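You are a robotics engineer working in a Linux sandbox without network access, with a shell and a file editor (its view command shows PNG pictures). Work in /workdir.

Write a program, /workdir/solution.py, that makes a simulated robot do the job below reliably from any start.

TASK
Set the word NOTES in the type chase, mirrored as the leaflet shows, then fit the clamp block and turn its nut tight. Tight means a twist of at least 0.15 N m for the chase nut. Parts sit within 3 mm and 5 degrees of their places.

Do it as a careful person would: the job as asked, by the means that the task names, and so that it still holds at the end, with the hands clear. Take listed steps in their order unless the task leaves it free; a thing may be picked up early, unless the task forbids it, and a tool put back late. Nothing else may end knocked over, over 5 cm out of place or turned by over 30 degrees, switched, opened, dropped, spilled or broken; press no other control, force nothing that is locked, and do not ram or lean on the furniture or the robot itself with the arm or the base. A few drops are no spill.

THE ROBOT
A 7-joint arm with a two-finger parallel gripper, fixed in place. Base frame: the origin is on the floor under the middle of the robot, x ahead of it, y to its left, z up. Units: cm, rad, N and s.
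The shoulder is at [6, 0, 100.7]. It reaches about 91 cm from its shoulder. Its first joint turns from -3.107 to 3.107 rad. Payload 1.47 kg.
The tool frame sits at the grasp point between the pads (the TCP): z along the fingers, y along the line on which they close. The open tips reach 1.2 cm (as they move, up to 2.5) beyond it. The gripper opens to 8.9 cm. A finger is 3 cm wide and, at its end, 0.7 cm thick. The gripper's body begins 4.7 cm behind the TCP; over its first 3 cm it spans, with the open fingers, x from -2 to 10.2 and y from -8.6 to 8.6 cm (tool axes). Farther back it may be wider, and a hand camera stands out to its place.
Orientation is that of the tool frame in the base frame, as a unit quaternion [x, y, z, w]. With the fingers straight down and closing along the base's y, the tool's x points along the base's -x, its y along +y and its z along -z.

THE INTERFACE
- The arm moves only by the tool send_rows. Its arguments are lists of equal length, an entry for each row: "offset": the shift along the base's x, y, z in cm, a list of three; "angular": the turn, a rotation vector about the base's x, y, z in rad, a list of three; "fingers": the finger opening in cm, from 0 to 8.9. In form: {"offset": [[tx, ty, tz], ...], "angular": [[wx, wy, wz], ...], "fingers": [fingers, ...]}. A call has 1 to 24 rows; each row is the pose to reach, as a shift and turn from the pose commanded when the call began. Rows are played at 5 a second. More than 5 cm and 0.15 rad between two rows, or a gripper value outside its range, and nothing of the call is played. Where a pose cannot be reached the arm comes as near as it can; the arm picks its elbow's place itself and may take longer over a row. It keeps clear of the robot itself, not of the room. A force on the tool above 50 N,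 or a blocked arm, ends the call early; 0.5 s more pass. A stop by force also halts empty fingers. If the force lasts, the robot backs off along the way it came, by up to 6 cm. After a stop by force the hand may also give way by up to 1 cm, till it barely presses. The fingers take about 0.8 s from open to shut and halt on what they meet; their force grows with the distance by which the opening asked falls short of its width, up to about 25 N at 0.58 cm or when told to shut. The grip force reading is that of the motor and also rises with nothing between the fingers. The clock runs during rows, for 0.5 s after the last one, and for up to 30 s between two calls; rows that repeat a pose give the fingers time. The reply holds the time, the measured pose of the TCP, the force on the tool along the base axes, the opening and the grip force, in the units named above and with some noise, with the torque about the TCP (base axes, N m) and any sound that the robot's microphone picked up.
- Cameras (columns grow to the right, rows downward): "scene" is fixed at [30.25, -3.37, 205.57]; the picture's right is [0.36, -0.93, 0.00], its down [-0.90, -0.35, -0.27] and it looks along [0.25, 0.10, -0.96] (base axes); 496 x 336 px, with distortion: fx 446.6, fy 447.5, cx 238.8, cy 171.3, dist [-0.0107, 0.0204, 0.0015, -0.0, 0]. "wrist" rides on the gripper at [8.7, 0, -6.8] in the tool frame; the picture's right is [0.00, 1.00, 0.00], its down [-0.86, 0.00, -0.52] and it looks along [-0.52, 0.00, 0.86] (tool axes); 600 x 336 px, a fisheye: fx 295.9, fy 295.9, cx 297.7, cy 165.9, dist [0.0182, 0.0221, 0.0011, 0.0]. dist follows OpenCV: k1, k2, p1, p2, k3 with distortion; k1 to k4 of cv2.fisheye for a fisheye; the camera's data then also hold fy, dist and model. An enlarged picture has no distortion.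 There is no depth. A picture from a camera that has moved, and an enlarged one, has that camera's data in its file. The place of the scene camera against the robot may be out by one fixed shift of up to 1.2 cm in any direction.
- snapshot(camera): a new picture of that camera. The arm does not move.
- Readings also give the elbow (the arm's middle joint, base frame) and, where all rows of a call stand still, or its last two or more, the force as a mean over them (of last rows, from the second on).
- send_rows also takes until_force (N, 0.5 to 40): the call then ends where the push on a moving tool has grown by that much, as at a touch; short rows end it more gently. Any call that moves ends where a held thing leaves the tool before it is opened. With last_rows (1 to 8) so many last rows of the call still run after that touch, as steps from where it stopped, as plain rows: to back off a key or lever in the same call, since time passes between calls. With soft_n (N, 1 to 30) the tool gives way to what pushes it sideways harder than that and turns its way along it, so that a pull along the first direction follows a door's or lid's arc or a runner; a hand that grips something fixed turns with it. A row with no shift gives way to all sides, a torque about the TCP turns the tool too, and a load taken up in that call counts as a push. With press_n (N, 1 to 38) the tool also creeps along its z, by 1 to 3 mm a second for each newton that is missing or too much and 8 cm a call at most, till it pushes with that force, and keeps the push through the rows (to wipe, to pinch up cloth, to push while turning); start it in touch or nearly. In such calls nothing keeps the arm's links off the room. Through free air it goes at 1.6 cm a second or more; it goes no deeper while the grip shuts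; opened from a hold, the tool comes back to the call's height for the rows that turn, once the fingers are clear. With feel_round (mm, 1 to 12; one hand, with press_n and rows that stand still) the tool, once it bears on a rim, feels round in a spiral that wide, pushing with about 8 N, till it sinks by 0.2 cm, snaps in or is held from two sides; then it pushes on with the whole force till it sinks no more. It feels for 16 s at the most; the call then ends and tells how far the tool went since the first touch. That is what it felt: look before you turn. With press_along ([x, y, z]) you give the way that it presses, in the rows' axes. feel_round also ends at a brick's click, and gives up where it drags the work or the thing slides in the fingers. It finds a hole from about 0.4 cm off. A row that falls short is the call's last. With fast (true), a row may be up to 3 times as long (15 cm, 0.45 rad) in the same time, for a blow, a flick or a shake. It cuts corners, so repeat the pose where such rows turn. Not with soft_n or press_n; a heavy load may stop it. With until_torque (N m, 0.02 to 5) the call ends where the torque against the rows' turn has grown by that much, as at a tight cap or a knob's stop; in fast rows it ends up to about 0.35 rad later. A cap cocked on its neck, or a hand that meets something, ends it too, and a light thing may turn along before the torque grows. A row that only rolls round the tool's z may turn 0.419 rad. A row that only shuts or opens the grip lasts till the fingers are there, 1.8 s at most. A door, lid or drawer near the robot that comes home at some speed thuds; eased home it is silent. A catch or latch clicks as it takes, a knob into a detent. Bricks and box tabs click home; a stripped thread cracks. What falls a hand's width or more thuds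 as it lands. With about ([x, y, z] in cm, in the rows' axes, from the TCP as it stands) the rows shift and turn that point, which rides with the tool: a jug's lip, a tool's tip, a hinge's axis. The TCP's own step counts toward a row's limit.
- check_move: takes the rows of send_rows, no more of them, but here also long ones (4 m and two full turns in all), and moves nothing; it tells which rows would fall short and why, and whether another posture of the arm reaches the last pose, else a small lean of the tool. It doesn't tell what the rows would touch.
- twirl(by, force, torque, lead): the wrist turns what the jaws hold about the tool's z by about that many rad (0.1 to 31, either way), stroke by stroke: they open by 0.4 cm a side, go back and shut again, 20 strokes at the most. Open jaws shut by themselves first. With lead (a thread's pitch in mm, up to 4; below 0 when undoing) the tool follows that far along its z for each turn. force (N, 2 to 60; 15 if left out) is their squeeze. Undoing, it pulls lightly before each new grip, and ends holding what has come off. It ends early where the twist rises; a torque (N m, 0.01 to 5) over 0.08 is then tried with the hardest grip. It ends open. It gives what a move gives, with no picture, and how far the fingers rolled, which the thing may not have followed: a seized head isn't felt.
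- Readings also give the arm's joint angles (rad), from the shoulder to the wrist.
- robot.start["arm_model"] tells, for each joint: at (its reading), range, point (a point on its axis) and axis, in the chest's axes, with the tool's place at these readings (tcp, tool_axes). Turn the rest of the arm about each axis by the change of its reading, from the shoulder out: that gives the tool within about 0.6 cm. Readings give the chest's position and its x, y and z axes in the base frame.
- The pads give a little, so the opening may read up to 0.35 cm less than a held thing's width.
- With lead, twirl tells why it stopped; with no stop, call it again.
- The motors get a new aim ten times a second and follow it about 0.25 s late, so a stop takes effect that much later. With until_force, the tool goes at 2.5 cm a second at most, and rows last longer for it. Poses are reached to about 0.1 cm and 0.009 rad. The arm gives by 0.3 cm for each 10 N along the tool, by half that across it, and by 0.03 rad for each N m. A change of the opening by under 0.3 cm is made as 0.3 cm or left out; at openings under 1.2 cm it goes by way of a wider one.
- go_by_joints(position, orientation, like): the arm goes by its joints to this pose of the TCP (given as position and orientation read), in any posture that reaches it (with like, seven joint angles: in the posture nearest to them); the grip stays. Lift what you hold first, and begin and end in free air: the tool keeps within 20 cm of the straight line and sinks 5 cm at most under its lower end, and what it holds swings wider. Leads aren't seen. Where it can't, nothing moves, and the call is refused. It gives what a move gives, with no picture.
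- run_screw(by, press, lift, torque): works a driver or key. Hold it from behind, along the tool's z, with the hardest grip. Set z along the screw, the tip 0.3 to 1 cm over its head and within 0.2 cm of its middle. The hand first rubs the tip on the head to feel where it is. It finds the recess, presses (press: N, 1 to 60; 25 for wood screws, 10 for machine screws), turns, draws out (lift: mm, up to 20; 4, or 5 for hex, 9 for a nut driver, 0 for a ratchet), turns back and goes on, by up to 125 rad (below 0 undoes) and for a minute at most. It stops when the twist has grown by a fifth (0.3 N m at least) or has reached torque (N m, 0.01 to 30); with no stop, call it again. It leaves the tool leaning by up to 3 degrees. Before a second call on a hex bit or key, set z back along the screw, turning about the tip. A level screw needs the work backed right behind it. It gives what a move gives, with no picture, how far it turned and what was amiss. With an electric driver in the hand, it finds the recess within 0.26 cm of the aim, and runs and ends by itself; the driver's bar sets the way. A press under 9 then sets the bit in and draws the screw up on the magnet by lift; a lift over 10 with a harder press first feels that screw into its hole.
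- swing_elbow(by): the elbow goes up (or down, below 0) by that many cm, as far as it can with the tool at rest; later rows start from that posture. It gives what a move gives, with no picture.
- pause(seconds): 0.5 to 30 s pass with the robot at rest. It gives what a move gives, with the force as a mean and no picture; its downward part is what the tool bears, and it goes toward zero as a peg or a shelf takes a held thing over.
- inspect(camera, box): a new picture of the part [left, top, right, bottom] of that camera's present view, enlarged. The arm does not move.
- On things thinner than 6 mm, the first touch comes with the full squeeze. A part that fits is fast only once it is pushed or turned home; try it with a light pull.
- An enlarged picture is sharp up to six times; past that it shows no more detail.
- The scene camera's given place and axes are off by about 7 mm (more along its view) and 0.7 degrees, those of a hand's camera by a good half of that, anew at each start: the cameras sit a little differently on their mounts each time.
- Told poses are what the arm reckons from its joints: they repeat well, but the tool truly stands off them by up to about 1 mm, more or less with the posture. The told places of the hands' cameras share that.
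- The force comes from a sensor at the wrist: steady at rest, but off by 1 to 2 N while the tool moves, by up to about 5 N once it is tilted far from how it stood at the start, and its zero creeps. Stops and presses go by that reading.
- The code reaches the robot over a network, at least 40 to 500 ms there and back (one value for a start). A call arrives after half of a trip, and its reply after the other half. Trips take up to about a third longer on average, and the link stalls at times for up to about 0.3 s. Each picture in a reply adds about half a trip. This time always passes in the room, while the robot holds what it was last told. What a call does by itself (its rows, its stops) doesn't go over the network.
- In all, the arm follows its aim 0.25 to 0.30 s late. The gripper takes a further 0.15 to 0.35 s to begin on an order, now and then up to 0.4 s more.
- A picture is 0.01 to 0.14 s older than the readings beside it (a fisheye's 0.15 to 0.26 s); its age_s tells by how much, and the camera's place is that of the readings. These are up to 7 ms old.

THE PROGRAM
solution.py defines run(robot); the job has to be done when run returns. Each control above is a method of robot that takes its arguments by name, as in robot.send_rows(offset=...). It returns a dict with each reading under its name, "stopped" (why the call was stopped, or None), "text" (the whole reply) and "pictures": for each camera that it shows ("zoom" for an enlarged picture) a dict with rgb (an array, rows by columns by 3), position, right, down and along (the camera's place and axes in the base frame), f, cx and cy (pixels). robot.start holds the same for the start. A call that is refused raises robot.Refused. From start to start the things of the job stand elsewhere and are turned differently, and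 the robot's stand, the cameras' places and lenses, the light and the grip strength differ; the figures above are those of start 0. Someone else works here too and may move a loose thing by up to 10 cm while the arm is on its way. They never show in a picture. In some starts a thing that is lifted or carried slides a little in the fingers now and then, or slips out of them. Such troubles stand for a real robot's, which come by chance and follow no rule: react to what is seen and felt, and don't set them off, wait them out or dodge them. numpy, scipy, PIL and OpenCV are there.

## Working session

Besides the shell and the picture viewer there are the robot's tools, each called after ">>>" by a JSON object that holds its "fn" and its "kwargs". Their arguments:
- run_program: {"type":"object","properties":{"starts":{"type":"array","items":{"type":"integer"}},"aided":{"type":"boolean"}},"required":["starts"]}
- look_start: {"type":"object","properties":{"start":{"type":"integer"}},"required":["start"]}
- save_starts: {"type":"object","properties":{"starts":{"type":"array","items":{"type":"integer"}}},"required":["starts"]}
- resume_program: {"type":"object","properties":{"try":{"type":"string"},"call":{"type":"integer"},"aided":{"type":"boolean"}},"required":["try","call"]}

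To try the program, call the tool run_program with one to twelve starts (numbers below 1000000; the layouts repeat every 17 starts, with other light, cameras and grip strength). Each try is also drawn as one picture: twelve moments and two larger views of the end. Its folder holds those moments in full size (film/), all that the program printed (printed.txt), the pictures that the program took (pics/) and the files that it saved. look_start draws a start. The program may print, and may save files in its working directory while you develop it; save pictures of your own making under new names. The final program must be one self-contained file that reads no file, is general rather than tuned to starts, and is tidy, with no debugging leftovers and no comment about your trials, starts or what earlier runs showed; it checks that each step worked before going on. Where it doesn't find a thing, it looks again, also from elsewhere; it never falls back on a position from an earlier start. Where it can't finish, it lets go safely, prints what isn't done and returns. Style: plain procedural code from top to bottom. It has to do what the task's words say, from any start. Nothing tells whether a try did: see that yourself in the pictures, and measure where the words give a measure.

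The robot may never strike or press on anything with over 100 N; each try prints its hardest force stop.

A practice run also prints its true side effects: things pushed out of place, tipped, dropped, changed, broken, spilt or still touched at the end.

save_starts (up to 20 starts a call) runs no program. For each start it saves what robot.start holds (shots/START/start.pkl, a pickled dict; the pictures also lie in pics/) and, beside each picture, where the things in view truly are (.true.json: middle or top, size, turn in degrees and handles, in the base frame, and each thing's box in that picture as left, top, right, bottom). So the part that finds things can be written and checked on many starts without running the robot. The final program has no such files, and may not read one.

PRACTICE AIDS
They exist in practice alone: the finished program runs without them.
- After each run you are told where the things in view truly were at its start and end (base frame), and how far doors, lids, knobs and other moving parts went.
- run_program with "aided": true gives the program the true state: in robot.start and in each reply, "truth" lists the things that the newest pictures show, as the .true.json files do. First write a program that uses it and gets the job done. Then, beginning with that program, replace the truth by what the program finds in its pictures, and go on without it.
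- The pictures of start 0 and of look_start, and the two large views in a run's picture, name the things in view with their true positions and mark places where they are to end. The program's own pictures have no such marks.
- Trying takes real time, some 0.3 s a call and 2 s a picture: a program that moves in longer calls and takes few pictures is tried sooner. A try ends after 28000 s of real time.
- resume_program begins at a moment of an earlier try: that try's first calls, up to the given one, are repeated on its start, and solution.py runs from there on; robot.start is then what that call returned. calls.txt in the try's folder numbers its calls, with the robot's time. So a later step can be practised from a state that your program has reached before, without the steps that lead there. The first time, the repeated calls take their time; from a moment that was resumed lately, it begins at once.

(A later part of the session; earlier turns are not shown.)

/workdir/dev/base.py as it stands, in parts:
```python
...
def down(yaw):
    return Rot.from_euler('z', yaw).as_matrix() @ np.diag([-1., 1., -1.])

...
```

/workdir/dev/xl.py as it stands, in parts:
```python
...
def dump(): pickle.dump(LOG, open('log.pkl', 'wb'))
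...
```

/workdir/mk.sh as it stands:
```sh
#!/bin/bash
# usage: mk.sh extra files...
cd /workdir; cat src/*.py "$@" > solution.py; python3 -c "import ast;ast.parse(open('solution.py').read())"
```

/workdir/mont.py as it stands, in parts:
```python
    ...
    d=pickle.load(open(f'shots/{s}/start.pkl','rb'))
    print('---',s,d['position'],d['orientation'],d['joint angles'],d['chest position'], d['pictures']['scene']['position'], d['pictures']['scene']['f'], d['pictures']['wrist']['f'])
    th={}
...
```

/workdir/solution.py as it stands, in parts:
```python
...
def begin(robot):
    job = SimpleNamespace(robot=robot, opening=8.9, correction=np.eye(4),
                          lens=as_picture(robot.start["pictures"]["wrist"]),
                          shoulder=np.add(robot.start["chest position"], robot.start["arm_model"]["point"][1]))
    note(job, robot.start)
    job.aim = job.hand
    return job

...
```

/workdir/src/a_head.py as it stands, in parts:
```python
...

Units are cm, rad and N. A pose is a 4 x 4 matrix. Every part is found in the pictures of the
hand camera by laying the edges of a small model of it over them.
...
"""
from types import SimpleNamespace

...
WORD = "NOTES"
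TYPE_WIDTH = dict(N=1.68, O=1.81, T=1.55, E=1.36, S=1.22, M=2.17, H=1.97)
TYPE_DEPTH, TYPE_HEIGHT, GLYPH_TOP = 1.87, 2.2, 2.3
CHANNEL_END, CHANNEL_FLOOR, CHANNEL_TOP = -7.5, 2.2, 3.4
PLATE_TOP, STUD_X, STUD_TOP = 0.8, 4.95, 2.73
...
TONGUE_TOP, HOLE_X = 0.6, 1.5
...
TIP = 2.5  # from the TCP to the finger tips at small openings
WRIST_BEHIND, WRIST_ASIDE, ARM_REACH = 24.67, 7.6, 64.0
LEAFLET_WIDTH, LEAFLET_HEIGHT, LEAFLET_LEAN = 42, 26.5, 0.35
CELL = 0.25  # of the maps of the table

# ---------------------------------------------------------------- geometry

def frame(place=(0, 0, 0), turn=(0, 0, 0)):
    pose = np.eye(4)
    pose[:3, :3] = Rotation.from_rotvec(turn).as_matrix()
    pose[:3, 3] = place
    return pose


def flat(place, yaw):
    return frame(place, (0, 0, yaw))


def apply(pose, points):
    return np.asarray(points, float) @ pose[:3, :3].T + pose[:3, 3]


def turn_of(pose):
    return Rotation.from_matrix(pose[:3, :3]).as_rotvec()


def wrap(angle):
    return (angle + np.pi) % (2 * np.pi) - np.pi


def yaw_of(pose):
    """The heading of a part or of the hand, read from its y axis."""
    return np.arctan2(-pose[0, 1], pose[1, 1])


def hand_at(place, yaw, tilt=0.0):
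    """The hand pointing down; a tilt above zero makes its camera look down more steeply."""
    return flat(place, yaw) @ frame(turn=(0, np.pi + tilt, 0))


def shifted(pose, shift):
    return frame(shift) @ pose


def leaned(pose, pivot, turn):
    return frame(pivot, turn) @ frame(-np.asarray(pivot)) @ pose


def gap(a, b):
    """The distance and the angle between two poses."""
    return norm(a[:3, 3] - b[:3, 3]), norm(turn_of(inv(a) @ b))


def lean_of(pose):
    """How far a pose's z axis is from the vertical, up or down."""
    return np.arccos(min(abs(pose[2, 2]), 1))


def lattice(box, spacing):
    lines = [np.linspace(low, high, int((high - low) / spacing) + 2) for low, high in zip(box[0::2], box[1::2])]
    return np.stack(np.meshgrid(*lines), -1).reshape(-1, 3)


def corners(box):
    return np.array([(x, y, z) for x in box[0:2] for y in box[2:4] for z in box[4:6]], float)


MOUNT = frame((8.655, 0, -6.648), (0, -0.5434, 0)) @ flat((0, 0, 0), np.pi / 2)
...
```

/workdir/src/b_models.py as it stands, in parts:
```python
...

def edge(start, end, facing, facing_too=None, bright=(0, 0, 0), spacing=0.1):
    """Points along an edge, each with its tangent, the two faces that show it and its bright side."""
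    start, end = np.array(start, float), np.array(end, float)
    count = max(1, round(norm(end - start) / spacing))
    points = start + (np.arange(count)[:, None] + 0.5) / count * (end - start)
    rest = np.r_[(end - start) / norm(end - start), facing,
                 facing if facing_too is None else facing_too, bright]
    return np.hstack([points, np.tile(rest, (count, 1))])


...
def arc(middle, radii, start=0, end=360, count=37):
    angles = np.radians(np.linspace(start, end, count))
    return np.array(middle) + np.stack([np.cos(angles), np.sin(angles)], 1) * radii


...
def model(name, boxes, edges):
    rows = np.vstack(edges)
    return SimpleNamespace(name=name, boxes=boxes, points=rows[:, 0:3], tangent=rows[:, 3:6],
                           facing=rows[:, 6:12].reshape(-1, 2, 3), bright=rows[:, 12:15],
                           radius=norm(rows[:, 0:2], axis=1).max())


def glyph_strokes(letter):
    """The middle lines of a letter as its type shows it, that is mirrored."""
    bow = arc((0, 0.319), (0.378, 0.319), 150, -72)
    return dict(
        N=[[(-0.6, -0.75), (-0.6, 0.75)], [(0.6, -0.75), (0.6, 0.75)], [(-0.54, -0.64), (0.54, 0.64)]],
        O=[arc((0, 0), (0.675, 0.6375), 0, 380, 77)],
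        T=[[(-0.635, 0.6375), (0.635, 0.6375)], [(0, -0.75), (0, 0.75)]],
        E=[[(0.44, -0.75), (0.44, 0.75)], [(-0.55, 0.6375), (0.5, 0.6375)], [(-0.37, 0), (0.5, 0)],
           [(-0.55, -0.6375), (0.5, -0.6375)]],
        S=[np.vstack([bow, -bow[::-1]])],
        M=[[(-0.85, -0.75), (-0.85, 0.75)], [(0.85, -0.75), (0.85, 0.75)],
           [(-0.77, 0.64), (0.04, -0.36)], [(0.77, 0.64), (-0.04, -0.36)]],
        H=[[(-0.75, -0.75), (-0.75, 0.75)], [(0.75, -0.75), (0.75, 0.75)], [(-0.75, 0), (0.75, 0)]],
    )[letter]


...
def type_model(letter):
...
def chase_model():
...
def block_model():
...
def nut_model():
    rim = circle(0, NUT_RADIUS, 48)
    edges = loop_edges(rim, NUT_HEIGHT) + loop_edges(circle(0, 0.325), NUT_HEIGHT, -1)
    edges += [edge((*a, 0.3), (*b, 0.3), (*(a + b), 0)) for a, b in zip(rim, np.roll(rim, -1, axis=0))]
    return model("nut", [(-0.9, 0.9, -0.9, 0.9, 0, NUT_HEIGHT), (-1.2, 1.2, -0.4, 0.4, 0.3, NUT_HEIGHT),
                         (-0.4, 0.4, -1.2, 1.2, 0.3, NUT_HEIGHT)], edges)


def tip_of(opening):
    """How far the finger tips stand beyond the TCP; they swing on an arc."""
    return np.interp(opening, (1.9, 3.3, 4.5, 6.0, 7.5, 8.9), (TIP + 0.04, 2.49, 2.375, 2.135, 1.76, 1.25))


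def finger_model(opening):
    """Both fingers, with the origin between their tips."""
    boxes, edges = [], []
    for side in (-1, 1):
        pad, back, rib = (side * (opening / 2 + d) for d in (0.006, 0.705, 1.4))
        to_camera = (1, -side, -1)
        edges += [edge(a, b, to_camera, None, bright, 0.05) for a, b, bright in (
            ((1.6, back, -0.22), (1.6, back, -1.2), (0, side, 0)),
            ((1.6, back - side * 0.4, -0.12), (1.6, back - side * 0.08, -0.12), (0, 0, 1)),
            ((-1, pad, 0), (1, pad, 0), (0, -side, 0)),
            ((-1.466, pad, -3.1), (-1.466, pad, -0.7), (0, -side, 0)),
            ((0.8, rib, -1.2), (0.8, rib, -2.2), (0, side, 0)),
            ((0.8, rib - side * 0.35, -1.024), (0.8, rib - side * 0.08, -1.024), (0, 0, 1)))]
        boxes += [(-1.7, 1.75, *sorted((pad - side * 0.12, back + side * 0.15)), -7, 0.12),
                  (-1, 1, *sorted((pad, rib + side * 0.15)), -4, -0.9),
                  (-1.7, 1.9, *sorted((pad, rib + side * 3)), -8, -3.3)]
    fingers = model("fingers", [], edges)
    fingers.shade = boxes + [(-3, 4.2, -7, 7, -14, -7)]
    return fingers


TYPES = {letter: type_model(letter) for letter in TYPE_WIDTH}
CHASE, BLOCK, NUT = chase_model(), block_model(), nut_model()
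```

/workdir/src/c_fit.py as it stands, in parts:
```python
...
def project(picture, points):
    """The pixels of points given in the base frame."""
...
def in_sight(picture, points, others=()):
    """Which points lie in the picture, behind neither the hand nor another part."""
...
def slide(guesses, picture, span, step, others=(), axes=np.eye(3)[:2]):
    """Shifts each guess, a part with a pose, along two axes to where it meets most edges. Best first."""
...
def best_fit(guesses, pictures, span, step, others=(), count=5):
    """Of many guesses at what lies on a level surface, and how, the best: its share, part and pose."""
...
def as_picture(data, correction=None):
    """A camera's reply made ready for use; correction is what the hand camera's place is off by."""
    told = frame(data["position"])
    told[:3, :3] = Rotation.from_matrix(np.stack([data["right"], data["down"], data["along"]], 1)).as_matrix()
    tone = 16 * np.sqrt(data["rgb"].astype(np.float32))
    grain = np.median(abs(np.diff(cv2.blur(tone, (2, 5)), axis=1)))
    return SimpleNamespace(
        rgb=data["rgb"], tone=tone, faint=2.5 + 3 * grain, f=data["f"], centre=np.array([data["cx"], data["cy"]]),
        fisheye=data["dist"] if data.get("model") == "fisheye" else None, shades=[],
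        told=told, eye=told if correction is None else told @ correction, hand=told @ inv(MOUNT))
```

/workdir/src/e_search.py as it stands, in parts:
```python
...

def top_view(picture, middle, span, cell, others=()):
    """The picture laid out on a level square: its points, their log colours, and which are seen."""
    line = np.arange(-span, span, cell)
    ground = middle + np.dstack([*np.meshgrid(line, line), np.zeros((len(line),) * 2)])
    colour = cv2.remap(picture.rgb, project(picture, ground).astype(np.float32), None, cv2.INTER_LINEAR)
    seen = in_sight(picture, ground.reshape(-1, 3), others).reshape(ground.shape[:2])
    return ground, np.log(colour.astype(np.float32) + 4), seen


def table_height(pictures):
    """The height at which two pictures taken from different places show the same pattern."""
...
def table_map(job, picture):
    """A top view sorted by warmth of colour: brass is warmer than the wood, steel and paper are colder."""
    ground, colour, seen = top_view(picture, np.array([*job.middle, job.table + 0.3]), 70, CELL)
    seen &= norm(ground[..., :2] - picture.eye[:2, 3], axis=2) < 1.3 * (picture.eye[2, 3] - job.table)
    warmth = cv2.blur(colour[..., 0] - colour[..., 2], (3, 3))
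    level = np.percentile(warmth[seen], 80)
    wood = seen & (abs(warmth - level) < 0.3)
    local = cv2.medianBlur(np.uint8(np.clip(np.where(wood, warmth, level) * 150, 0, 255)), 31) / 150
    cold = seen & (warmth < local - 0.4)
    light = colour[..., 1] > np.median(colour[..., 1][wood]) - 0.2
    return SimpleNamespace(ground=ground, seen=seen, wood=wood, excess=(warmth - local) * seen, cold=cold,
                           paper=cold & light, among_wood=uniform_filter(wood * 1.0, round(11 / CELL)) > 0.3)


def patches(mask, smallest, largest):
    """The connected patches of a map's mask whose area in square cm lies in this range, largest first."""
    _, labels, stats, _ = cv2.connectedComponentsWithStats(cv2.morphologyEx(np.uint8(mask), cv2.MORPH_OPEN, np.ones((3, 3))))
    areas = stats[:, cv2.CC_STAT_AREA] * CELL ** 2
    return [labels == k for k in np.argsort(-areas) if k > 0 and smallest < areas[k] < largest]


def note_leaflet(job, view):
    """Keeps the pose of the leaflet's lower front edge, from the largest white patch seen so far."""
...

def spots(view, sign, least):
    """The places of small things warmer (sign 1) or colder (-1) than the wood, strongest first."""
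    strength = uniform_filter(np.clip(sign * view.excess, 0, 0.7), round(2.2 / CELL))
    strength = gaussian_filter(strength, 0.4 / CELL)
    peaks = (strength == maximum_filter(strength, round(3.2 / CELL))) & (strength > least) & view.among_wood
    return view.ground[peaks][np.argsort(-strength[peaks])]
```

```bash
cd /workdir && python3 - <<'E'
p='src/a_head.py'; s=open(p).read()
s=s.replace("from types import SimpleNamespace","from dataclasses import dataclass\nfrom types import SimpleNamespace")
s=s.replace("CHANNEL_END, CHANNEL_FLOOR, CHANNEL_TOP = -7.5, 2.2, 3.4","CHANNEL_END, CHANNEL_FLOOR, CHANNEL_TOP = -7.5, 2.2, 3.4")
s=s.replace('''

# ---------------------------------------------------------------- geometry
''','''CARRY_HEIGHT = 5.6  # over the table; the types in the chase stand 4.7 high
TIGHT, TWIST_WANTED = 0.15, 0.22  # N m


class Stuck(Exception):
    """The job cannot go on."""


# ---------------------------------------------------------------- geometry
''')
open(p,'w').write(s)

p='src/b_models.py'; s=open(p).read()
s=s.replace('''def edge(start''','''@dataclass(eq=False)
class Part:
    name: str
    boxes: list  # its solid, each box as x, y and z from and to
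    points: np.ndarray  # on its edges
    tangent: np.ndarray
    facing: np.ndarray
    bright: np.ndarray
    radius: float


def edge(start''',1)
a=s.index('    return SimpleNamespace(name=name'); b=s.index('def glyph_strokes')
s=s[:a]+'''    return Part(name, boxes, rows[:, 0:3], rows[:, 3:6], rows[:, 6:12].reshape(-1, 2, 3), rows[:, 12:15],
                norm(rows[:, 0:2], axis=1).max())


'''+s[b:]
a=s.index('def finger_model'); 
s=s[:a]+'''def finger_model(opening):
    """The edges of both fingers that the hand camera sees, with the origin between their tips."""
    edges = []
    for side in (-1, 1):
        pad, back, rib = (side * (opening / 2 + d) for d in (0.006, 0.705, 1.4))
        edges += [edge(a, b, (1, -side, -1), None, bright, 0.05) for a, b, bright in (
            ((1.6, back, -0.22), (1.6, back, -1.2), (0, side, 0)),
            ((1.6, back - side * 0.4, -0.12), (1.6, back - side * 0.08, -0.12), (0, 0, 1)),
            ((-1, pad, 0), (1, pad, 0), (0, -side, 0)),
            ((-1.466, pad, -3.1), (-1.466, pad, -0.7), (0, -side, 0)),
            ((0.8, rib, -1.2), (0.8, rib, -2.2), (0, side, 0)),
            ((0.8, rib - side * 0.35, -1.024), (0.8, rib - side * 0.08, -1.024), (0, 0, 1)))]
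    return model("fingers", [], edges)


def finger_boxes(opening, margin=0.0):
    """The solid of the fingers in the tool frame: pads, ribs and links."""
    tip = tip_of(opening)
    shapes = ((-1.5, 1.6, 0.7, -7, 0), (-0.8, 0.8, 1.4, -4, -1), (-1.6, 1.75, 3.6, -8, -3.5))
    return [(low - margin, high + margin, *sorted(side * (opening / 2 + np.array([-margin, thick + margin]))),
             tip + back, tip + front + margin)
            for side in (-1, 1) for low, high, thick, back, front in shapes]


def hand_points(opening):
    """Points all over the hand, in the tool frame, closer together on the fingers."""
    span = opening / 2 + 4.4
    body = [(-2, 2, -span, span, -9, -4.7), (2, 10.2, -4.8, 4.8, -9, -4.7), (-4, 4.5, -5, 5, -26, -9)]
    return np.vstack([lattice(box, 0.6 if box[5] > 0 else 1.8) for box in finger_boxes(opening)]
                     + [lattice(box, 3.5) for box in body])


def seats():
    """Where each part sits in the chase, in the order in which they go in."""
    places, filled = {}, CHANNEL_END
    for letter in reversed(WORD):
        places[TYPES[letter]] = frame((filled + TYPE_WIDTH[letter] / 2, 0, CHANNEL_FLOOR + 0.1))
        filled += TYPE_WIDTH[letter] + 0.02
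    places[BLOCK] = frame((STUD_X - HOLE_X, 0, PLATE_TOP + 0.1))
    places[NUT] = frame((STUD_X, 0, STUD_TOP - 0.45))
    return places


TYPES = {letter: type_model(letter) for letter in TYPE_WIDTH}
CHASE, BLOCK, NUT = chase_model(), block_model(), nut_model()
SEATS = seats()
'''
open(p,'w').write(s)
E
cat > src/d_motion.py <<'E'

# ---------------------------------------------------------------- moving

def note(job, reply):
    job.reply = reply
    job.hand = frame(reply["position"], Rotation.from_quat(reply["orientation"]).as_rotvec())
    job.width = reply["grip_width"]
    return reply


def bearing(job, place):
    return np.arctan2(*(place[:2] - job.shoulder[:2])[::-1])


def last_joint(job, hand):
    """About where the arm's last joint stands at this pose; it cannot pass half a turn."""
    return wrap(bearing(job, hand[:3, 3]) - yaw_of(hand) - np.pi)


def stretch(job, hand):
    """How far from the shoulder the wrist has to be for this pose of the hand."""
    away = apply(inv(hand), job.shoulder) + (0, 0, WRIST_BEHIND)
    return np.hypot(norm(away[:2]) - WRIST_ASIDE, away[2])


def within_reach(job, hand):
    """The pose, leaned outward about the finger tips as far as the arm needs to get there."""
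    pivot = apply(hand, (0, 0, TIP))
    heading = bearing(job, pivot)
    for lean in np.arange(0, 1.0, 0.01):
        pose = leaned(hand, pivot, lean * np.array([np.sin(heading), -np.cos(heading), 0]))
        if stretch(job, pose) < ARM_REACH:
            break
    return pose


def things(job, but=None):
    """Every part whose place is known, with its pose."""
    poses = dict(job.places)
    if CHASE in poses:
        poses.update({part: poses[CHASE] @ seat for part, seat in job.seated.items()})
    return [(part, pose) for part, pose in poses.items() if part is not but]


def leaflet_room(job, points):
    """How far the points stay from the leaflet and from the space behind it."""
    if job.leaflet is None:
        return np.inf
    depth, side, height = apply(inv(job.leaflet), points).T
    before = height * np.sin(LEAFLET_LEAN) - depth * np.cos(LEAFLET_LEAN)
    return np.max([before, abs(side) - job.leaflet_half, height - LEAFLET_HEIGHT], 0).min() - 1.0


def room(job, hand, opening, but=None):
    """How far the hand would be from the nearest thing, at this pose and opening."""
    points = apply(hand, hand_points(opening))
    low = points[points[:, 2] < job.table + 8]
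    least = min(leaflet_room(job, points), points[:, 2].min() - job.table)
    for part, pose in things(job, but) if len(low) else ():
        local, boxes = apply(inv(pose), low)[:, None], np.array(part.boxes)
        least = min(least, norm(np.maximum(boxes[:, 0::2] - local, local - boxes[:, 1::2]).clip(0), axis=2).min())
    return least


def possible(job, hand, opening, but=None, margin=0.1):
    """Whether the arm can take this pose with the hand and the wrist clear of everything."""
    wrist_height = apply(hand, (0, 0, -WRIST_BEHIND))[2] - job.table
    outward = hand[:2, 2] @ (hand[:2, 3] - job.shoulder[:2]) / norm(hand[:2, 3] - job.shoulder[:2])
    return (stretch(job, hand) < ARM_REACH + 0.3 and abs(last_joint(job, hand)) < 2.85
            and wrist_height - WRIST_ASIDE * outward > 9 and room(job, hand, opening, but) > margin)


def path(job, start, goal, step=3.0):
    """Poses on the straight way to the goal, the hand turning the way round that its last joint allows."""
    turn = wrap(yaw_of(goal) - yaw_of(start))
    if abs(turn) > 0.3:
        swing = wrap(bearing(job, goal[:3, 3]) - bearing(job, start[:3, 3]))
        turn = swing + last_joint(job, start) - last_joint(job, goal)
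    lean = turn_of(inv(start) @ flat((0, 0, 0), -turn) @ goal)
    shift = goal[:3, 3] - start[:3, 3]
    count = int(max(1, np.ceil(norm(shift) / step), np.ceil((abs(turn) + norm(lean)) / 0.14)))
    return [shifted(leaned(start, start[:3, 3], (0, 0, s * turn)) @ frame(turn=s * lean), s * shift)
            for s in np.arange(1, count + 1) / count]


def play(job, poses, **feel):
    """Sends the poses as rows. Tells whether the hand got to the last one."""
    for first in range(0, len(poses), 24):
        rows = poses[first:first + 24]
        reply = note(job, job.robot.send_rows(
            offset=[(row[:3, 3] - job.aim[:3, 3]).tolist() for row in rows],
            angular=[turn_of(row @ inv(job.aim)).tolist() for row in rows],
            fingers=[float(job.opening)] * len(rows), **feel))
        distance, angle = gap(rows[-1], job.hand)
        if reply["stopped"] or distance > 0.5 or angle > 0.04:
            job.aim = job.hand
            return False
        job.aim = rows[-1]
    return True


def move(job, goal, step=3.0, **feel):
    return play(job, path(job, job.aim, goal, step) + [goal] * 2, **feel)


def rise(job, height):
    return move(job, within_reach(job, shifted(job.aim, (0, 0, height))), 1.0)


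def set_fingers(job, opening):
    job.opening = opening
    play(job, [job.aim] * 4)


def travel(job, goal, load=np.zeros((0, 3))):
    """Goes to the goal over everything on the table and round the leaflet; load is points of what is held."""
    points = np.vstack([hand_points(max(job.opening, job.width)), load])

    def raised(hand, drawn_in=0.0):
        heading = bearing(job, hand[:3, 3])
        lift = max(0, job.table + CARRY_HEIGHT - apply(hand, points)[:, 2].min())
        return within_reach(job, shifted(hand, (-drawn_in * np.cos(heading), -drawn_in * np.sin(heading), lift)))

    for drawn_in in (0, 8, 16, 24):
        stops = [job.aim, raised(job.aim), raised(job.aim, drawn_in), raised(goal, drawn_in), raised(goal)]
        way = [pose for a, b in zip(stops, stops[1:]) if sum(gap(a, b)) > 0.02 for pose in path(job, a, b)]
        if all(leaflet_room(job, apply(pose, points)) > -0.3 for pose in way):
            break
    if not play(job, way + stops[-1:] * 2):
        return False
    return gap(job.aim, goal)[0] < 0.01 or move(job, goal, 0.8, until_force=6)


# ---------------------------------------------------------------- looking

def aim_camera(point, yaw, distance, tilt=0.0):
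    """The pose of the hand at which its camera looks at the point from this distance."""
    hand = hand_at((0, 0, 0), yaw, tilt)
    return shifted(hand, point - apply(hand @ MOUNT, (0, 0, distance)))


def take_picture(job, points=None):
    """A picture of the hand camera, enlarged on the points if any are given."""
    if points is None:
        data = job.robot.snapshot(camera="wrist")["pictures"]["wrist"]
    else:
        job.lens.eye = job.hand @ MOUNT @ job.correction
        pixels, size = project(job.lens, points), np.array(job.lens.tone.shape[1::-1])
        low = np.floor(pixels.min(0)).clip(0, size - 30)
        high = np.ceil(pixels.max(0)).clip(low + 30, size)
        data = job.robot.inspect(camera="wrist", box=[int(v) for v in (*low, *high)])["pictures"]["zoom"]
    picture = as_picture(data, job.correction)
    picture.shades = [(finger_boxes(job.width, 0.15) + [(-3, 4.2, -7, 7, -12, -4.7)], picture.hand)]
    return picture


def around(part, pose, margin):
    """The corners of a box round a part."""
    return apply(pose, corners(np.stack([part.points.min(0) - margin, part.points.max(0) + margin], 1).ravel()))


def calibrate(job):
    """Finds how the hand camera sits on its mount from where it sees the fingers."""
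    set_fingers(job, 4.5)
    fingers = finger_model(job.width)
    picture = take_picture(job, apply(job.hand, corners((-1.8, 1.8, -3.5, 3.5, -1, 2.7))))
    picture.shades = []
    nominal = picture.hand @ frame((0, 0, tip_of(job.width)))
    guesses = [(fingers, nominal @ frame((0, 0, z))) for z in (-0.6, -0.3, 0, 0.3, 0.6)]
    seen = slide(guesses, picture, 0.9, 0.06, axes=nominal[:3, :2].T)[0][1]
    share, seen = fit(fingers, seen, [picture], (1, 1, 1, 0.02, 0, 0.02), (), (0.15, 0.1, 0.07, 0.05, 0.035, 0.035))
    if share > job.calibration_share:
        job.correction, job.calibration_share = inv(picture.told) @ nominal @ inv(seen) @ picture.eye, share
E
python3 - <<'E'
p='/workdir/src/e_search.py'; s=open(p).read()
s=s.replace("def top_view(picture, middle, span, cell, others=()):","def top_view(picture, middle, span, cell):").replace("ground.reshape(-1, 3), others).reshape(ground.shape[:2])\n    return","ground.reshape(-1, 3)).reshape(ground.shape[:2])\n    return")
s=s.replace("    warmth = cv2.blur(colour","    seen = binary_erosion(seen, iterations=4)\n    warmth = cv2.blur(colour")
a=s.index('def spots(')
s=s[:a]+'''def brass_spots(view):
    """The places of small things that are warmer in colour than the wood, strongest first."""
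    strength = gaussian_filter(uniform_filter(view.excess.clip(0, 0.7), round(2.2 / CELL)), 0.4 / CELL)
    peaks = (strength == maximum_filter(strength, round(3.2 / CELL))) & (strength > 0.1) & view.among_wood
    return list(view.ground[peaks][np.argsort(-strength[peaks])])


def steel_spots(view, mask, smallest, largest):
    """The places of the patches of this size that lie on the table and wholly in view."""
    rim = ~binary_erosion(view.seen)
    return [view.ground[patch].mean(0) for patch in patches(mask, smallest, largest)
            if view.among_wood[patch].mean() > 0.5 and not rim[patch].any()]


def turned(part, pose, count):
    return [(part, leaned(pose, pose[:3, 3], (0, 0, yaw))) for yaw in np.arange(count) * 2 * np.pi / count]


def recognise(job, place, parts):
    """Enlarges the view of a place and notes which of these parts stands there, if any."""
    reach = max(part.radius for part in parts)
    picture = take_picture(job, place + corners((-reach - 3, reach + 3, -reach - 3, reach + 3, 0, 2)))
    pose = frame((*place[:2], job.table + (0.25 if len(parts) > 1 else 0)))
    guesses = [guess for part in parts for guess in turned(part, pose, 1 if part is NUT else 40 if reach < 2 else 90)]
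    span, step = (2.4, 0.2) if CHASE in parts else (1.6, 0.13) if BLOCK in parts else (1.1, 0.12)
    share, part, pose = best_fit(guesses, [picture], span, step)
    if share > (0.66 if part in TYPES.values() else 0.5) and (part not in job.places or share > job.shares[part]):
        job.places[part], job.shares[part] = pose, share


def lookout(job, azimuth, radius):
    """A pose of the hand high over the table, with its camera looking down."""
    heading = bearing(job, job.middle) + azimuth
    hand = hand_at((0, 0, 0), heading + np.pi, 0.66)
    camera = job.shoulder + (radius * np.cos(heading), radius * np.sin(heading), 15)
    return shifted(hand, camera - (hand @ MOUNT)[:3, 3])


def search(job, wanted, least=1):
    """Looks from one lookout after another until the wanted parts are found."""
    for count, (azimuth, radius) in enumerate(LOOKOUTS):
        if count >= least and all(part in job.places for part in wanted):
            return
        travel(job, lookout(job, azimuth, radius), load_of(job))
        picture = take_picture(job)
        view = table_map(job, picture)
        note_leaflet(job, view)
        for place in steel_spots(view, view.cold, 50, 260):
            if CHASE not in job.places:
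                recognise(job, place, [CHASE])
        chase = [(part, pose) for part, pose in things(job) if part is CHASE]
        bare = binary_erosion(in_sight(picture, view.ground.reshape(-1, 3), chase).reshape(view.seen.shape), iterations=3)
        for place in steel_spots(view, view.cold & bare, 4, 40):
            if BLOCK not in job.places and BLOCK not in job.seated and BLOCK is not job.held:
                recognise(job, place, [BLOCK])
        for place in brass_spots(view):
            known = [norm(place[:2] - pose[:2, 3]) < 2 for part, pose in things(job) if part not in (CHASE, BLOCK)]
            if not any(known) and norm(place[:2] - picture.eye[:2, 3]) < 38:
                recognise(job, place, [part for part in (*TYPES.values(), NUT) if part not in job.seated])
    missing = [part.name for part in wanted if part not in job.places]
    if missing:
        raise Stuck("cannot find the " + ", ".join(missing))


def measure_chase(job):
    """Fixes the chase's pose from two close views; if it is not where it was, it is searched for."""
    for _ in range(4):
        search(job, [CHASE], 0)
        chase = job.places[CHASE]
        views = [within_reach(job, aim_camera(apply(chase, (0, 0, 2)), yaw_of(chase) + turn, 20))
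                 for turn in (0.8, -0.8, 2.4, -2.4, 0, np.pi)]
        pictures = []
        for view in [view for view in views if possible(job, view, job.width)][:2]:
            travel(job, view, load_of(job))
            pictures.append(take_picture(job, around(CHASE, chase, 1.0)))
        others = things(job, CHASE) + ([(job.held, job.hand @ job.in_hand)] if job.held else [])
        guesses = [(CHASE, chase @ flat((0, 0, z), yaw)) for z in (-0.5, 0, 0.5) for yaw in (-0.02, 0, 0.02)]
        share, _, chase = best_fit(guesses, pictures, 0.8, 0.08, others, 2)
        if share > 0.5:
            job.places[CHASE], job.table = chase, chase[2, 3]
            return
        del job.places[CHASE]
    raise Stuck("cannot make out the chase")


def look_around(job):
    """Takes the hand over the table, finds the table's height and then everything on it."""
    rise(job, job.shoulder[2] + 12 - job.aim[2, 3])
    goal = lookout(job, 0, 50)
    note(job, job.robot.go_by_joints(position=goal[:3, 3].tolist(), like=[bearing(job, job.middle), 0, 0, 1.7, 0, 1.2, 0],
                                     orientation=Rotation.from_matrix(goal[:3, :3]).as_quat().tolist()))
    job.aim = goal
    calibrate(job)
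    set_fingers(job, 8.9)
    pictures = [take_picture(job)]
    move(job, lookout(job, 0, 36))
    job.table = table_height(pictures + [take_picture(job)]) - 0.4
    search(job, [CHASE, *SEATS], 3)
    measure_chase(job)
'''
open(p,'w').write(s)
p='/workdir/src/a_head.py'; s=open(p).read()
s=s.replace("CARRY_HEIGHT =","""LOOKOUTS = [(0, 50), (0.45, 50), (-0.45, 50), (-0.6, 36), (0, 36), (0.6, 36), (0.9, 46), (0.25, 58),
            (-0.25, 58), (-0.9, 46)]  # bearing from the middle of the work, and distance from the shoulder
CARRY_HEIGHT =""")
open(p,'w').write(s)
E
cat > src/f_work.py <<'E'

# ---------------------------------------------------------------- taking a part

def load_of(job):
    return apply(job.in_hand, job.held.points[::10]) if job.held else np.zeros((0, 3))


def still_holding(job):
    """Whether the part is still between the fingers."""
    if job.held and job.width < 0.9:
        print("the", job.held.name, "has slipped out of the fingers")
        job.held = None
    return job.held is not None


def seating_grips(job, part, pose):
    """The grips, as poses of the hand in the part's frame, with which the part can go into the chase."""
    if part is NUT:
        yaws = yaw_of(job.places[CHASE]) - yaw_of(pose) + np.array(sorted(np.arange(-3, 3.1, 0.25), key=abs))
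        return [hand_at((0, 0, 0.6 + TIP), yaw) for yaw in yaws]
    face, height = part.boxes[0][0], 1.4 if part is BLOCK else TYPE_HEIGHT - 0.9
    return [hand_at((face + 1.75, 0, height + TIP), yaw) for yaw in (0, np.pi)]


def plan_grip(job, part, pose):
    opening = 3.6 if part is NUT else 3.0
    for most in (0.02, 0.14, 0.8):
        for grip in seating_grips(job, part, pose):
            hand = within_reach(job, pose @ grip)
            if lean_of(hand) < most and possible(job, hand, opening, part):
                return inv(pose) @ hand, opening
    raise Stuck("no room to take the " + part.name)


def look_closely(job, part):
    """Checks that the part is where it was seen, and fixes its pose."""
    pose = job.places.pop(part)
    picture = take_picture(job, around(part, pose, 1.4))
    if part in TYPES.values():
        guesses = [guess for rival in TYPES.values() if rival not in job.seated for guess in turned(rival, pose, 4)]
    else:
        guesses = [(part, pose @ flat((0, 0, 0), yaw)) for yaw in ([0] if part is NUT else (-0.04, 0, 0.04))]
    share, found, seen = best_fit(guesses, [picture], 0.8, 0.07, things(job))
    if found is part and share > (0.7 if part in TYPES.values() else 0.55):
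        if part.name[-1] in "NOS" and seen[:3, 1] @ pose[:3, 1] < -0.5:
            seen = seen @ flat((0, 0, 0), np.pi)
        job.places[part] = seen
    return part in job.places


def look_in_hand(job, picture=None):
    """Sees how the part lies between the fingers. Tells whether that could be made out."""
    part = job.held
    if picture is None:
        picture = take_picture(job, around(part, job.hand @ job.in_hand, 1.4))
    hand, pads = picture.hand, apply(picture.hand, (0, 0, TIP - 0.4))
    guesses = [(part, leaned(hand @ job.in_hand, pads, turn * hand[:3, 1])) for turn in np.arange(-0.5, 0.51, 0.05)]
    slack = (0.2, 0.2, 0.2, 0.06, 0.06, 0 if part is NUT else 0.06)
    poses = [hand @ job.in_hand] + [pose for _, pose in slide(guesses, picture, 1.0, 0.06, axes=hand[:3, ::2][:, :2].T)[:2]]
    share, pose = max((fit(part, pose, [picture], slack) for pose in poses), key=lambda result: result[0])
    if share > 0.55:
        job.in_hand = inv(hand) @ pose
    return share > 0.55


def pick_up(job, part):
    """Finds the part and lifts it. Tells whether it is in the hand."""
    search(job, [part], 0)
    grip, job.opening = plan_grip(job, part, job.places[part])
    job.opening += 1
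    travel(job, within_reach(job, shifted(job.places[part] @ grip, (0, 0, 2.6))))
    if not look_closely(job, part):
        print("the", part.name, "is not where it was seen")
        return False
    pose = job.places[part]
    planned, (grip, job.opening) = grip, plan_grip(job, part, pose)
    if gap(planned, grip)[1] > 0.3:
        return False
    move(job, within_reach(job, shifted(pose @ grip, (0, 0, 2.0))))
    arrived = move(job, pose @ grip, 0.5, until_force=4)
    del job.places[part]
    if arrived:
        set_fingers(job, 0)
        job.held, job.in_hand = part, inv(job.hand) @ pose
    rise(job, 2.5)
    return still_holding(job)


def let_go(job):
    set_fingers(job, job.width + 1.0)
    job.held = None


def put_aside(job):
    """Stands the part on the table, near the robot, to take it anew."""
    part = job.held
    here = job.hand @ job.in_hand
    heading = bearing(job, here[:3, 3])
    for drawn_in in np.arange(0, 40, 2.0):
        pose = flat((*(here[:2, 3] - drawn_in * np.array([np.cos(heading), np.sin(heading)])), job.table), yaw_of(here))
        hand = pose @ inv(job.in_hand)
        free = all(norm(pose[:2, 3] - other[:2, 3]) > thing.radius + part.radius + 3 for thing, other in things(job))
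        if free and norm(pose[:2, 3] - job.shoulder[:2]) < 64 and possible(job, hand, job.width + 1):
            break
    travel(job, shifted(hand, (0, 0, 1.2)), load_of(job))
    if still_holding(job):
        move(job, shifted(hand, (0, 0, -0.5)), 0.25, until_force=3)
        job.places[part] = job.hand @ job.in_hand
        let_go(job)
        rise(job, 2.5)


# ---------------------------------------------------------------- putting it into the chase

def seat_pose(job, x=0.0, y=0.0, height=None):
    """The pose of the hand that holds the part at its seat, or off it."""
    seat = SEATS[job.held]
    seat = shifted(seat, (x, y, 0 if height is None else height - seat[2, 3]))
    hand = job.places[CHASE] @ seat @ inv(job.in_hand)
    if job.held is NUT:
        hand = leaned(hand, apply(job.places[CHASE], seat[:3, 3]), (0, 0, yaw_of(job.places[CHASE]) - yaw_of(hand)))
    return hand


def can_seat(job):
    hand = seat_pose(job)
    return lean_of(hand) < 0.16 and possible(job, hand, job.width, margin=0.03)


def height_in_chase(job):
    return (inv(job.places[CHASE]) @ job.hand @ job.in_hand)[2, 3]


def hover_over_seat(job, lead):
    """Brings the part over its seat and sees it and the chase in one picture. Tells whether all is fit to go on."""
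    for _ in range(3):
        travel(job, seat_pose(job, lead, 0, CARRY_HEIGHT), load_of(job))
        if not still_holding(job):
            return False
        chase = job.places[CHASE]
        picture = take_picture(job, apply(chase @ SEATS[job.held], corners((-4.5, 4, -3.2, 3.2, -1, 5.5))))
        if not look_in_hand(job, picture):
            return False
        others = things(job, CHASE) + [(job.held, picture.hand @ job.in_hand)]
        share, seen = fit(CHASE, chase, [picture], (0.02, 0.1, 0.003, 0, 0, 0.005), others)
        if share > 0.4 and gap(seen, chase)[0] < 0.2:
            job.places[CHASE] = seen
            return can_seat(job)
        measure_chase(job)
    return False


def insert(job):
    """Lowers the part onto its seat, feeling for the way in. Tells whether it got there."""
    part = job.held
    is_type = part in TYPES.values()
    lead = 0.0 if part is NUT else 0.3
    if not hover_over_seat(job, lead):
        return False
    mouth = (CHANNEL_TOP if is_type else STUD_TOP) + 0.3
    move(job, seat_pose(job, lead, 0, CARRY_HEIGHT - 0.4))
    if move(job, seat_pose(job, lead, 0, mouth), 0.4, until_force=4):
        aside = [(lead, y) for y in (0, 0.1, -0.1, 0.2, -0.2)] if is_type else \
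            [(0, 0), *arc((0, 0), 0.13, 0, 270, 4), *arc((0, 0), 0.22, 45, 315, 4)]
        for x, y in aside:
            move(job, seat_pose(job, x, y, mouth), 0.3, until_force=4)
            move(job, shifted(seat_pose(job, x, y), (0, 0, -0.4)), 0.2, until_force=4)
            if not still_holding(job):
                return False
            if height_in_chase(job) < SEATS[part][2, 3] + 0.22:
                return True
            rise(job, mouth - height_in_chase(job))
    rise(job, CARRY_HEIGHT - height_in_chase(job))
    measure_chase(job)
    return False


def check_seated(job, part):
    """Looks whether the part sits at its place; if it stands elsewhere nearby, notes that pose."""
    seat = job.places[CHASE] @ SEATS[part]
    picture = take_picture(job, around(part, seat, 2))
    share, _, pose = best_fit([(part, seat)], [picture], 0.6, 0.06, things(job, part))
    distance, angle = gap(flat((*pose[:2, 3], seat[2, 3]), yaw_of(pose)), seat)
    if share > 0.55 and distance < 0.3 and angle < 0.06:
        job.seated[part] = SEATS[part]
    elif share > 0.55:
        job.places[part] = pose
    return part in job.seated


def set_part(job, part):
    """Gets one part to its seat; the nut is left in the fingers, started on the stud."""
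    for _ in range(10):
        if not still_holding(job) and not pick_up(job, part):
            continue
        if not (look_in_hand(job) and can_seat(job)):
            put_aside(job)
        elif insert(job):
            if part is NUT:
                return
            if part is not BLOCK:
                rise(job, 0.06)
                move(job, shifted(job.aim, -0.55 * job.places[CHASE][:3, 0]), 0.06, until_force=2.5)
            let_go(job)
            rise(job, 3.0)
            if check_seated(job, part):
                return
    raise Stuck("the " + part.name + " would not go in")


# ---------------------------------------------------------------- the nut

def twist(job):
    return job.reply["moment"][2]


def turn_nut_tight(job):
    """Runs the nut down in strokes, then turns on in small steps until the twist is there. Gives the twist."""
    start = hand_at(job.hand[:3, 3], yaw_of(job.hand))
    sunk = 0.0

    def stroke_pose(angle):
        return start @ frame((0, 0, sunk + angle * 0.1 / (2 * np.pi)), (0, 0, angle))

    first, last = -np.pi / 4, np.pi / 2
    angle = 0.0
    for _ in range(40):
        if not play(job, [stroke_pose(a) for a in np.arange(angle, last + 0.01, np.pi / 16)[1:]] + [stroke_pose(last)], until_torque=0.1):
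            break
        sunk += (last - first) * 0.1 / (2 * np.pi)
        set_fingers(job, 3.0)
        play(job, [stroke_pose(a) for a in np.linspace(last, first, 8)[1:]] + [stroke_pose(first)] * 2)
        zero = twist(job)
        set_fingers(job, 0)
        angle = first
    most = 0.0
    for _ in range(25):
        play(job, [job.aim @ frame(turn=(0, 0, 0.035))] * 3)
        print(round(twist(job) - zero, 2), job.width, end="; ")
        most = max(most, twist(job) - zero)
        if most >= TWIST_WANTED:
            break
    print(_, sunk)
    let_go(job)
    return most


def begin(robot):
    job = SimpleNamespace(robot=robot, opening=8.9, held=None, in_hand=None, places={}, shares={}, seated={},
                          lens=as_picture(robot.start["pictures"]["wrist"]), correction=np.eye(4), calibration_share=0,
                          shoulder=np.add(robot.start["chest position"], robot.start["arm_model"]["point"][1]),
                          leaflet=None, paper=False, wood=False)
    note(job, robot.start)
    job.aim = job.hand
    scene = robot.start["pictures"]["scene"]
    job.table = job.shoulder[2] - 25
    job.middle = np.add(scene["position"], np.multiply(scene["along"], (job.table - scene["position"][2]) / scene["along"][2]))[:2]
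    return job


def run(robot):
    job = begin(robot)
    try:
        look_around(job)
        for part in SEATS:
            set_part(job, part)
        print("twist", turn_nut_tight(job))
        rise(job, 10)
    except Stuck as trouble:
        print("not done:", trouble)
E
cat > dev/trace.py <<'E'


# ---- dev tracing
import pickle, time as _time, functools
np.set_printoptions(precision=2, suppress=True, linewidth=200)
_T = []; _J = [None]; _P = []
def _log(*a): _T.append('%6.1f ' % (_J[0].reply['t'] if _J[0] else 0) + ' '.join(str(x) for x in a))
def _ps(p): return '%s %s' % (p[:3, 3], np.degrees(turn_of(p)).round(1))
def _wrap(name, after):
    f = globals()[name]
    def g(*a, **k):
        r = f(*a, **k); after(r, *a, **k); return r
    globals()[name] = g
def _set(r, *a): _J[0] = r
_wrap('begin', _set)
def _pic(r, *a, **k): r.n = len(_P); _P.append({k: v for k, v in vars(r).items() if k != 'tone'})
_wrap('take_picture', _pic)
_wrap('best_fit', lambda r, g, pics, *a, **k: _log('  best_fit p%d %s %.2f' % (pics[0].n, r[1].name, r[0]), _ps(r[2])))
def _play(r, job, poses, **k):
    if not r and not (k and 'asked' in str(job.reply['stopped'])): _log('  PLAY short', job.reply['stopped'], np.round(gap(poses[-1], job.hand), 2), job.reply['wrist_force'], job.reply['joint angles'])
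    extra = job.reply['text'].split('chest axes')[-1].split('\n')[1:]
    if any('asked' not in e for e in extra): _log('  TEXT', extra)
_wrap('play', _play)
_wrap('calibrate', lambda r, job: _log('cal %.2f' % job.calibration_share, _ps(job.correction)))
_wrap('pick_up', lambda r, job, part: _log('pick', part.name, r, job.width))
_wrap('insert', lambda r, job: _log('insert', r, job.held and (inv(job.places[CHASE] @ SEATS[job.held]) @ job.hand @ job.in_hand)[:3, 3]))
_wrap('put_aside', lambda r, job, *a: _log('ASIDE'))
_wrap('check_seated', lambda r, job, part: _log('seated', part.name, r))
_wrap('can_seat', lambda r, job: r or _log('CANNOT SEAT', lean_of(seat_pose(job)), room(job, seat_pose(job), job.width)))
_wrap('rise', lambda r, job, h: 0.1 < h < 2 and _log('  RETRY rise %.2f' % h))
_fit = fit; _last = []
def fit(part, pose, pictures, slack, *a, **k):
    r = _fit(part, pose, pictures, slack, *a, **k); _last.append(r[0])
    if part is CHASE and slack[0] < .1: _log('  chase p%d %.2f' % (pictures[0].n, r[0]), _ps(inv(pose) @ r[1]))
    return r
_lih = look_in_hand
def look_in_hand(job, *a):
    h = job.in_hand; del _last[:]; r = _lih(job, *a); d = inv(h) @ job.in_hand
    _log('  %s p%d' % ('SLID' if gap(h, job.in_hand)[0] > .2 or not r else 'hand', len(_P) - 1), np.round(_last, 2), _ps(d), job.width); return r
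_run = run
def run(robot):
    t0 = _time.time()
    try: _run(robot)
    finally:
        open('trace.txt', 'w').write('\n'.join(_T) + '\nreal %.0f s\n' % (_time.time() - t0)); pickle.dump(_P, open('pics.pkl', 'wb'))
E
./mk.sh dev/trace.py
```

```text
(no output)
```

>>> {"fn": "run_program", "kwargs": {"starts": [2]}}

```text
start 2: the program ran to its end; ended at 548 s after 241 calls; force stops 0; side effects: none; picture: runs/015_start2/film.png
truly, at the start (base frame, cm): letter s type middle [50.2, 19.0, 75.7], turned -60.0 degrees; letter e type middle [38.3, 26.6, 75.7], turned -60.0 degrees; letter t type middle [45.3, 27.7, 75.7], turned -60.0 degrees; letter o type middle [43.3, 17.9, 75.7], turned -60.0 degrees; letter n type middle [45.7, 13.6, 75.7], turned -60.0 degrees; clamp block middle [46.0, -21.1, 75.5], turned -24.0 degrees; chase nut middle [59.8, -9.8, 74.7], turned 74.0 degrees; type chase middle [50.8, -2.0, 75.8], turned -90.0 degrees; leaflet middle [76.8, -0.7, 87.3], turned -89.0 degrees; letter m type middle [40.8, 22.2, 75.7], turned -60.0 degrees; type tray middle [44.9, 21.7, 74.5], turned -60.0 degrees; letter h type middle [47.8, 23.3, 75.7], turned -60.0 degrees
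truly, at the end (base frame, cm): letter s type middle [50.8, 4.8, 77.6], turned -90.0 degrees; letter e type middle [50.8, 3.5, 77.6], turned -90.0 degrees; letter t type middle [50.7, 2.0, 77.6], turned -90.0 degrees; letter o type middle [50.7, 0.4, 77.6], turned 90.0 degrees; letter n type middle [50.7, -1.4, 77.6], turned 90.0 degrees; clamp block middle [50.8, -5.4, 76.5], turned -90.0 degrees; chase nut middle [50.7, -7.0, 76.5], turned 53.0 degrees; type chase middle [50.7, -2.0, 75.8], turned -90.0 degrees; leaflet middle [76.8, -0.7, 87.3], turned -89.0 degrees; type tray middle [44.9, 21.7, 74.5], turned -60.0 degrees; letter h type middle [47.8, 23.3, 75.7], turned -60.0 degrees; letter m type middle [40.8, 22.2, 75.7], turned -60.0 degrees
0.14 2.32; 0.15 2.32; 0.21 2.32; 0.2 2.32; 0.21 2.32; 0.21 2.32; 0.26 2.32; 6 0.5999999999999999
twist 0.26
```

```bash
cd /workdir && cut -c1-130 runs/015_start2/trace.txt
```

```text
  10.4 cal 1.00 [ 0.28  0.07 -0.39] [-0.  -0.   0.1]
  22.1   best_fit p4 nut 0.96 [59.97 -9.69 74.1 ] [ 0. -0.  0.]
  22.1   best_fit p5 type O 0.95 [43.43 17.8  74.67] [ -0.   -0.  119.9]
  22.1   best_fit p6 type N 0.96 [45.89 13.52 74.6 ] [ -0.   -0.  120.2]
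  22.1   best_fit p7 type S 0.90 [50.33 18.92 74.64] [  0.   -0.  -59.9]
  22.1   best_fit p8 type T 0.26 [44.34  9.92 74.11] [  -0.     0.  -148.5]
  37.0   best_fit p10 type M 0.94 [40.88 22.32 74.46] [  0.    0.  -60.1]
  37.0   best_fit p11 type H 0.94 [47.83 23.48 74.74] [  0.   -0.  -60.5]
  37.0   best_fit p12 type T 0.92 [45.35 27.77 74.59] [ -0.    0.  -60.2]
  37.0   best_fit p13 type T 0.26 [34.81 26.97 74.2 ] [-0.   0.  30.3]
  37.0   best_fit p14 type M 0.21 [39.42 20.92 74.07] [   0.    -0.  -137.7]
  37.0   best_fit p15 type E 0.94 [38.46 26.65 74.73] [  0.  -0. -60.]
  55.3   best_fit p17 clamp block 0.89 [ 46.02 -21.21  73.64] [ -0.   0. -24.]
  55.3   best_fit p18 nut 0.23 [55.05 15.55 74.38] [ 0. -0.  0.]
  63.7   best_fit p20 chase 0.85 [50.91 -1.98 73.88] [  0.    0.  -89.5]
  80.0   best_fit p21 chase 0.84 [50.78 -1.92 73.96] [ -0.   -0.  -89.8]
  84.7   best_fit p23 type S 0.96 [50.16 19.14 74.44] [  0.   -0.  119.7]
  94.3 pick type S True 1.87
  94.3   hand p24 [0.94 0.93 0.93] [ 0.04  0.06 -0.03] [0.2 0.2 0. ] 1.87
  97.9   hand p25 [0.91 0.9  0.82] [ 0.    0.   -0.01] [0.1 0.2 0. ] 1.87
  97.9   chase p25 0.69 [0.03 0.03 0.  ] [0.  0.  0.1]
 107.1 insert True [0.3  0.06 0.17]
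 116.1   best_fit p26 type S 0.89 [50.76  5.07 76.43] [  0.   -0.  -90.1]
 116.1 seated type S True
 121.9   best_fit p27 type E 1.00 [38.21 26.73 74.52] [  0.    0.  -60.2]
 131.5 pick type E True 1.87
 131.5   hand p28 [0.96 0.96 0.96] [ 0.01 -0.03 -0.04] [-0.1 -0.2 -0.2] 1.87
 135.9   hand p29 [0.89 0.89 0.89] [ 0.   -0.   -0.01] [-0.   0.2  0.1] 1.87
 135.9   chase p29 0.72 [-0.01 -0.01  0.  ] [0. 0. 0.]
 145.0 insert True [0.34 0.02 0.12]
 153.8   best_fit p30 type E 0.97 [50.73  3.67 76.37] [  0.   -0.  -89.4]
 153.8 seated type E True
 159.7   best_fit p31 type T 0.95 [45.2  27.79 74.43] [  0.    0.  -60.6]
 169.3 pick type T True 1.87
 169.3   hand p32 [0.96 0.96 0.96] [ 0.03 -0.03 -0.04] [-0.3  0.3 -0.1] 1.87
 173.7   hand p33 [0.93 0.91 0.92] [-0.03  0.01  0.04] [ 0.2 -0.1 -0.1] 1.87
 173.7   chase p33 0.66 [ 0.01 -0.02  0.  ] [ 0.  -0.  -0.1]
 182.9 insert True [0.25 0.01 0.08]
 191.6   best_fit p34 type T 0.84 [50.75  2.32 76.52] [  0.   -0.  -89.8]
 191.6 seated type T True
 199.4   best_fit p35 type O 0.99 [43.23 17.87 74.41] [ -0.    0.  119.7]
 209.0 pick type O True 1.87
 209.0   hand p36 [0.88 0.88 0.82] [-0.03  0.01  0.03] [-0.2  0.6  0. ] 1.87
 215.4   hand p37 [0.95 0.94 0.95] [ 0.01 -0.01 -0.02] [-0.  -0.3 -0.1] 1.87
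 215.4   chase p37 0.70 [0.01 0.   0.  ] [ 0.  -0.   0.1]
 224.5 insert True [ 0.34 -0.    0.07]
 233.3   best_fit p38 type O 0.93 [50.76  0.48 76.35] [  0.   -0.  -89.9]
 233.3 seated type O True
 241.1   best_fit p39 type N 0.99 [45.71 13.55 74.36] [ -0.   -0.  -60.2]
 250.4 pick type N True 1.87
 250.4   hand p40 [0.78 0.76 0.82] [-0.04 -0.01  0.07] [-0.1  0.3 -0. ] 1.87
 256.8   hand p41 [0.88 0.87 0.87] [ 0.   -0.   -0.02] [-0.1  0.2 -0. ] 1.87
 256.8   chase p41 0.73 [-0.   -0.01  0.  ] [ 0.  0. -0.]
 265.8 insert True [0.31 0.05 0.13]
 274.6   best_fit p42 type N 0.92 [50.74 -1.33 76.25] [  0.   -0.  -89.8]
 274.6 seated type N True
 281.9   best_fit p43 clamp block 0.83 [ 45.92 -21.04  73.97] [ -0.  -0. -24.]
 291.3 pick clamp block True 1.93
 291.3   SLID p44 [0.79 0.83 0.82] [0.16 0.   0.15] [-0.3 -3.1 -0. ] 1.93
 295.8   hand p45 [0.89 0.93 0.93] [-0.04  0.   -0.04] [0.6 2.6 0. ] 1.93
 295.8   chase p45 0.84 [ 0.   -0.04 -0.  ] [ 0.  -0.  -0.1]
 307.9   RETRY rise 1.90
 314.6   RETRY rise 1.90
 319.4 insert True [-0.03  0.1   0.18]
 323.6   best_fit p46 clamp block 0.82 [50.8  -5.41 75.1 ] [  0.   -0.  -89.9]
 323.6 seated clamp block True
 334.4   best_fit p47 nut 1.00 [59.82 -9.68 73.95] [0. 0. 0.]
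 343.1 pick nut True 2.32
 343.1   hand p48 [1. 1. 1.] [-0.02  0.04  0.  ] [ 0.3 -0.1 -0. ] 2.32
 346.3   hand p49 [1. 1. 1.] [-0.  0.  0.] [ 0.   0.1 -0. ] 2.32
 346.3   chase p49 0.82 [-0.01  0.04 -0.  ] [ 0. -0. -0.]
 355.0 insert True [-0.01 -0.04  0.11]
real 523 s
```

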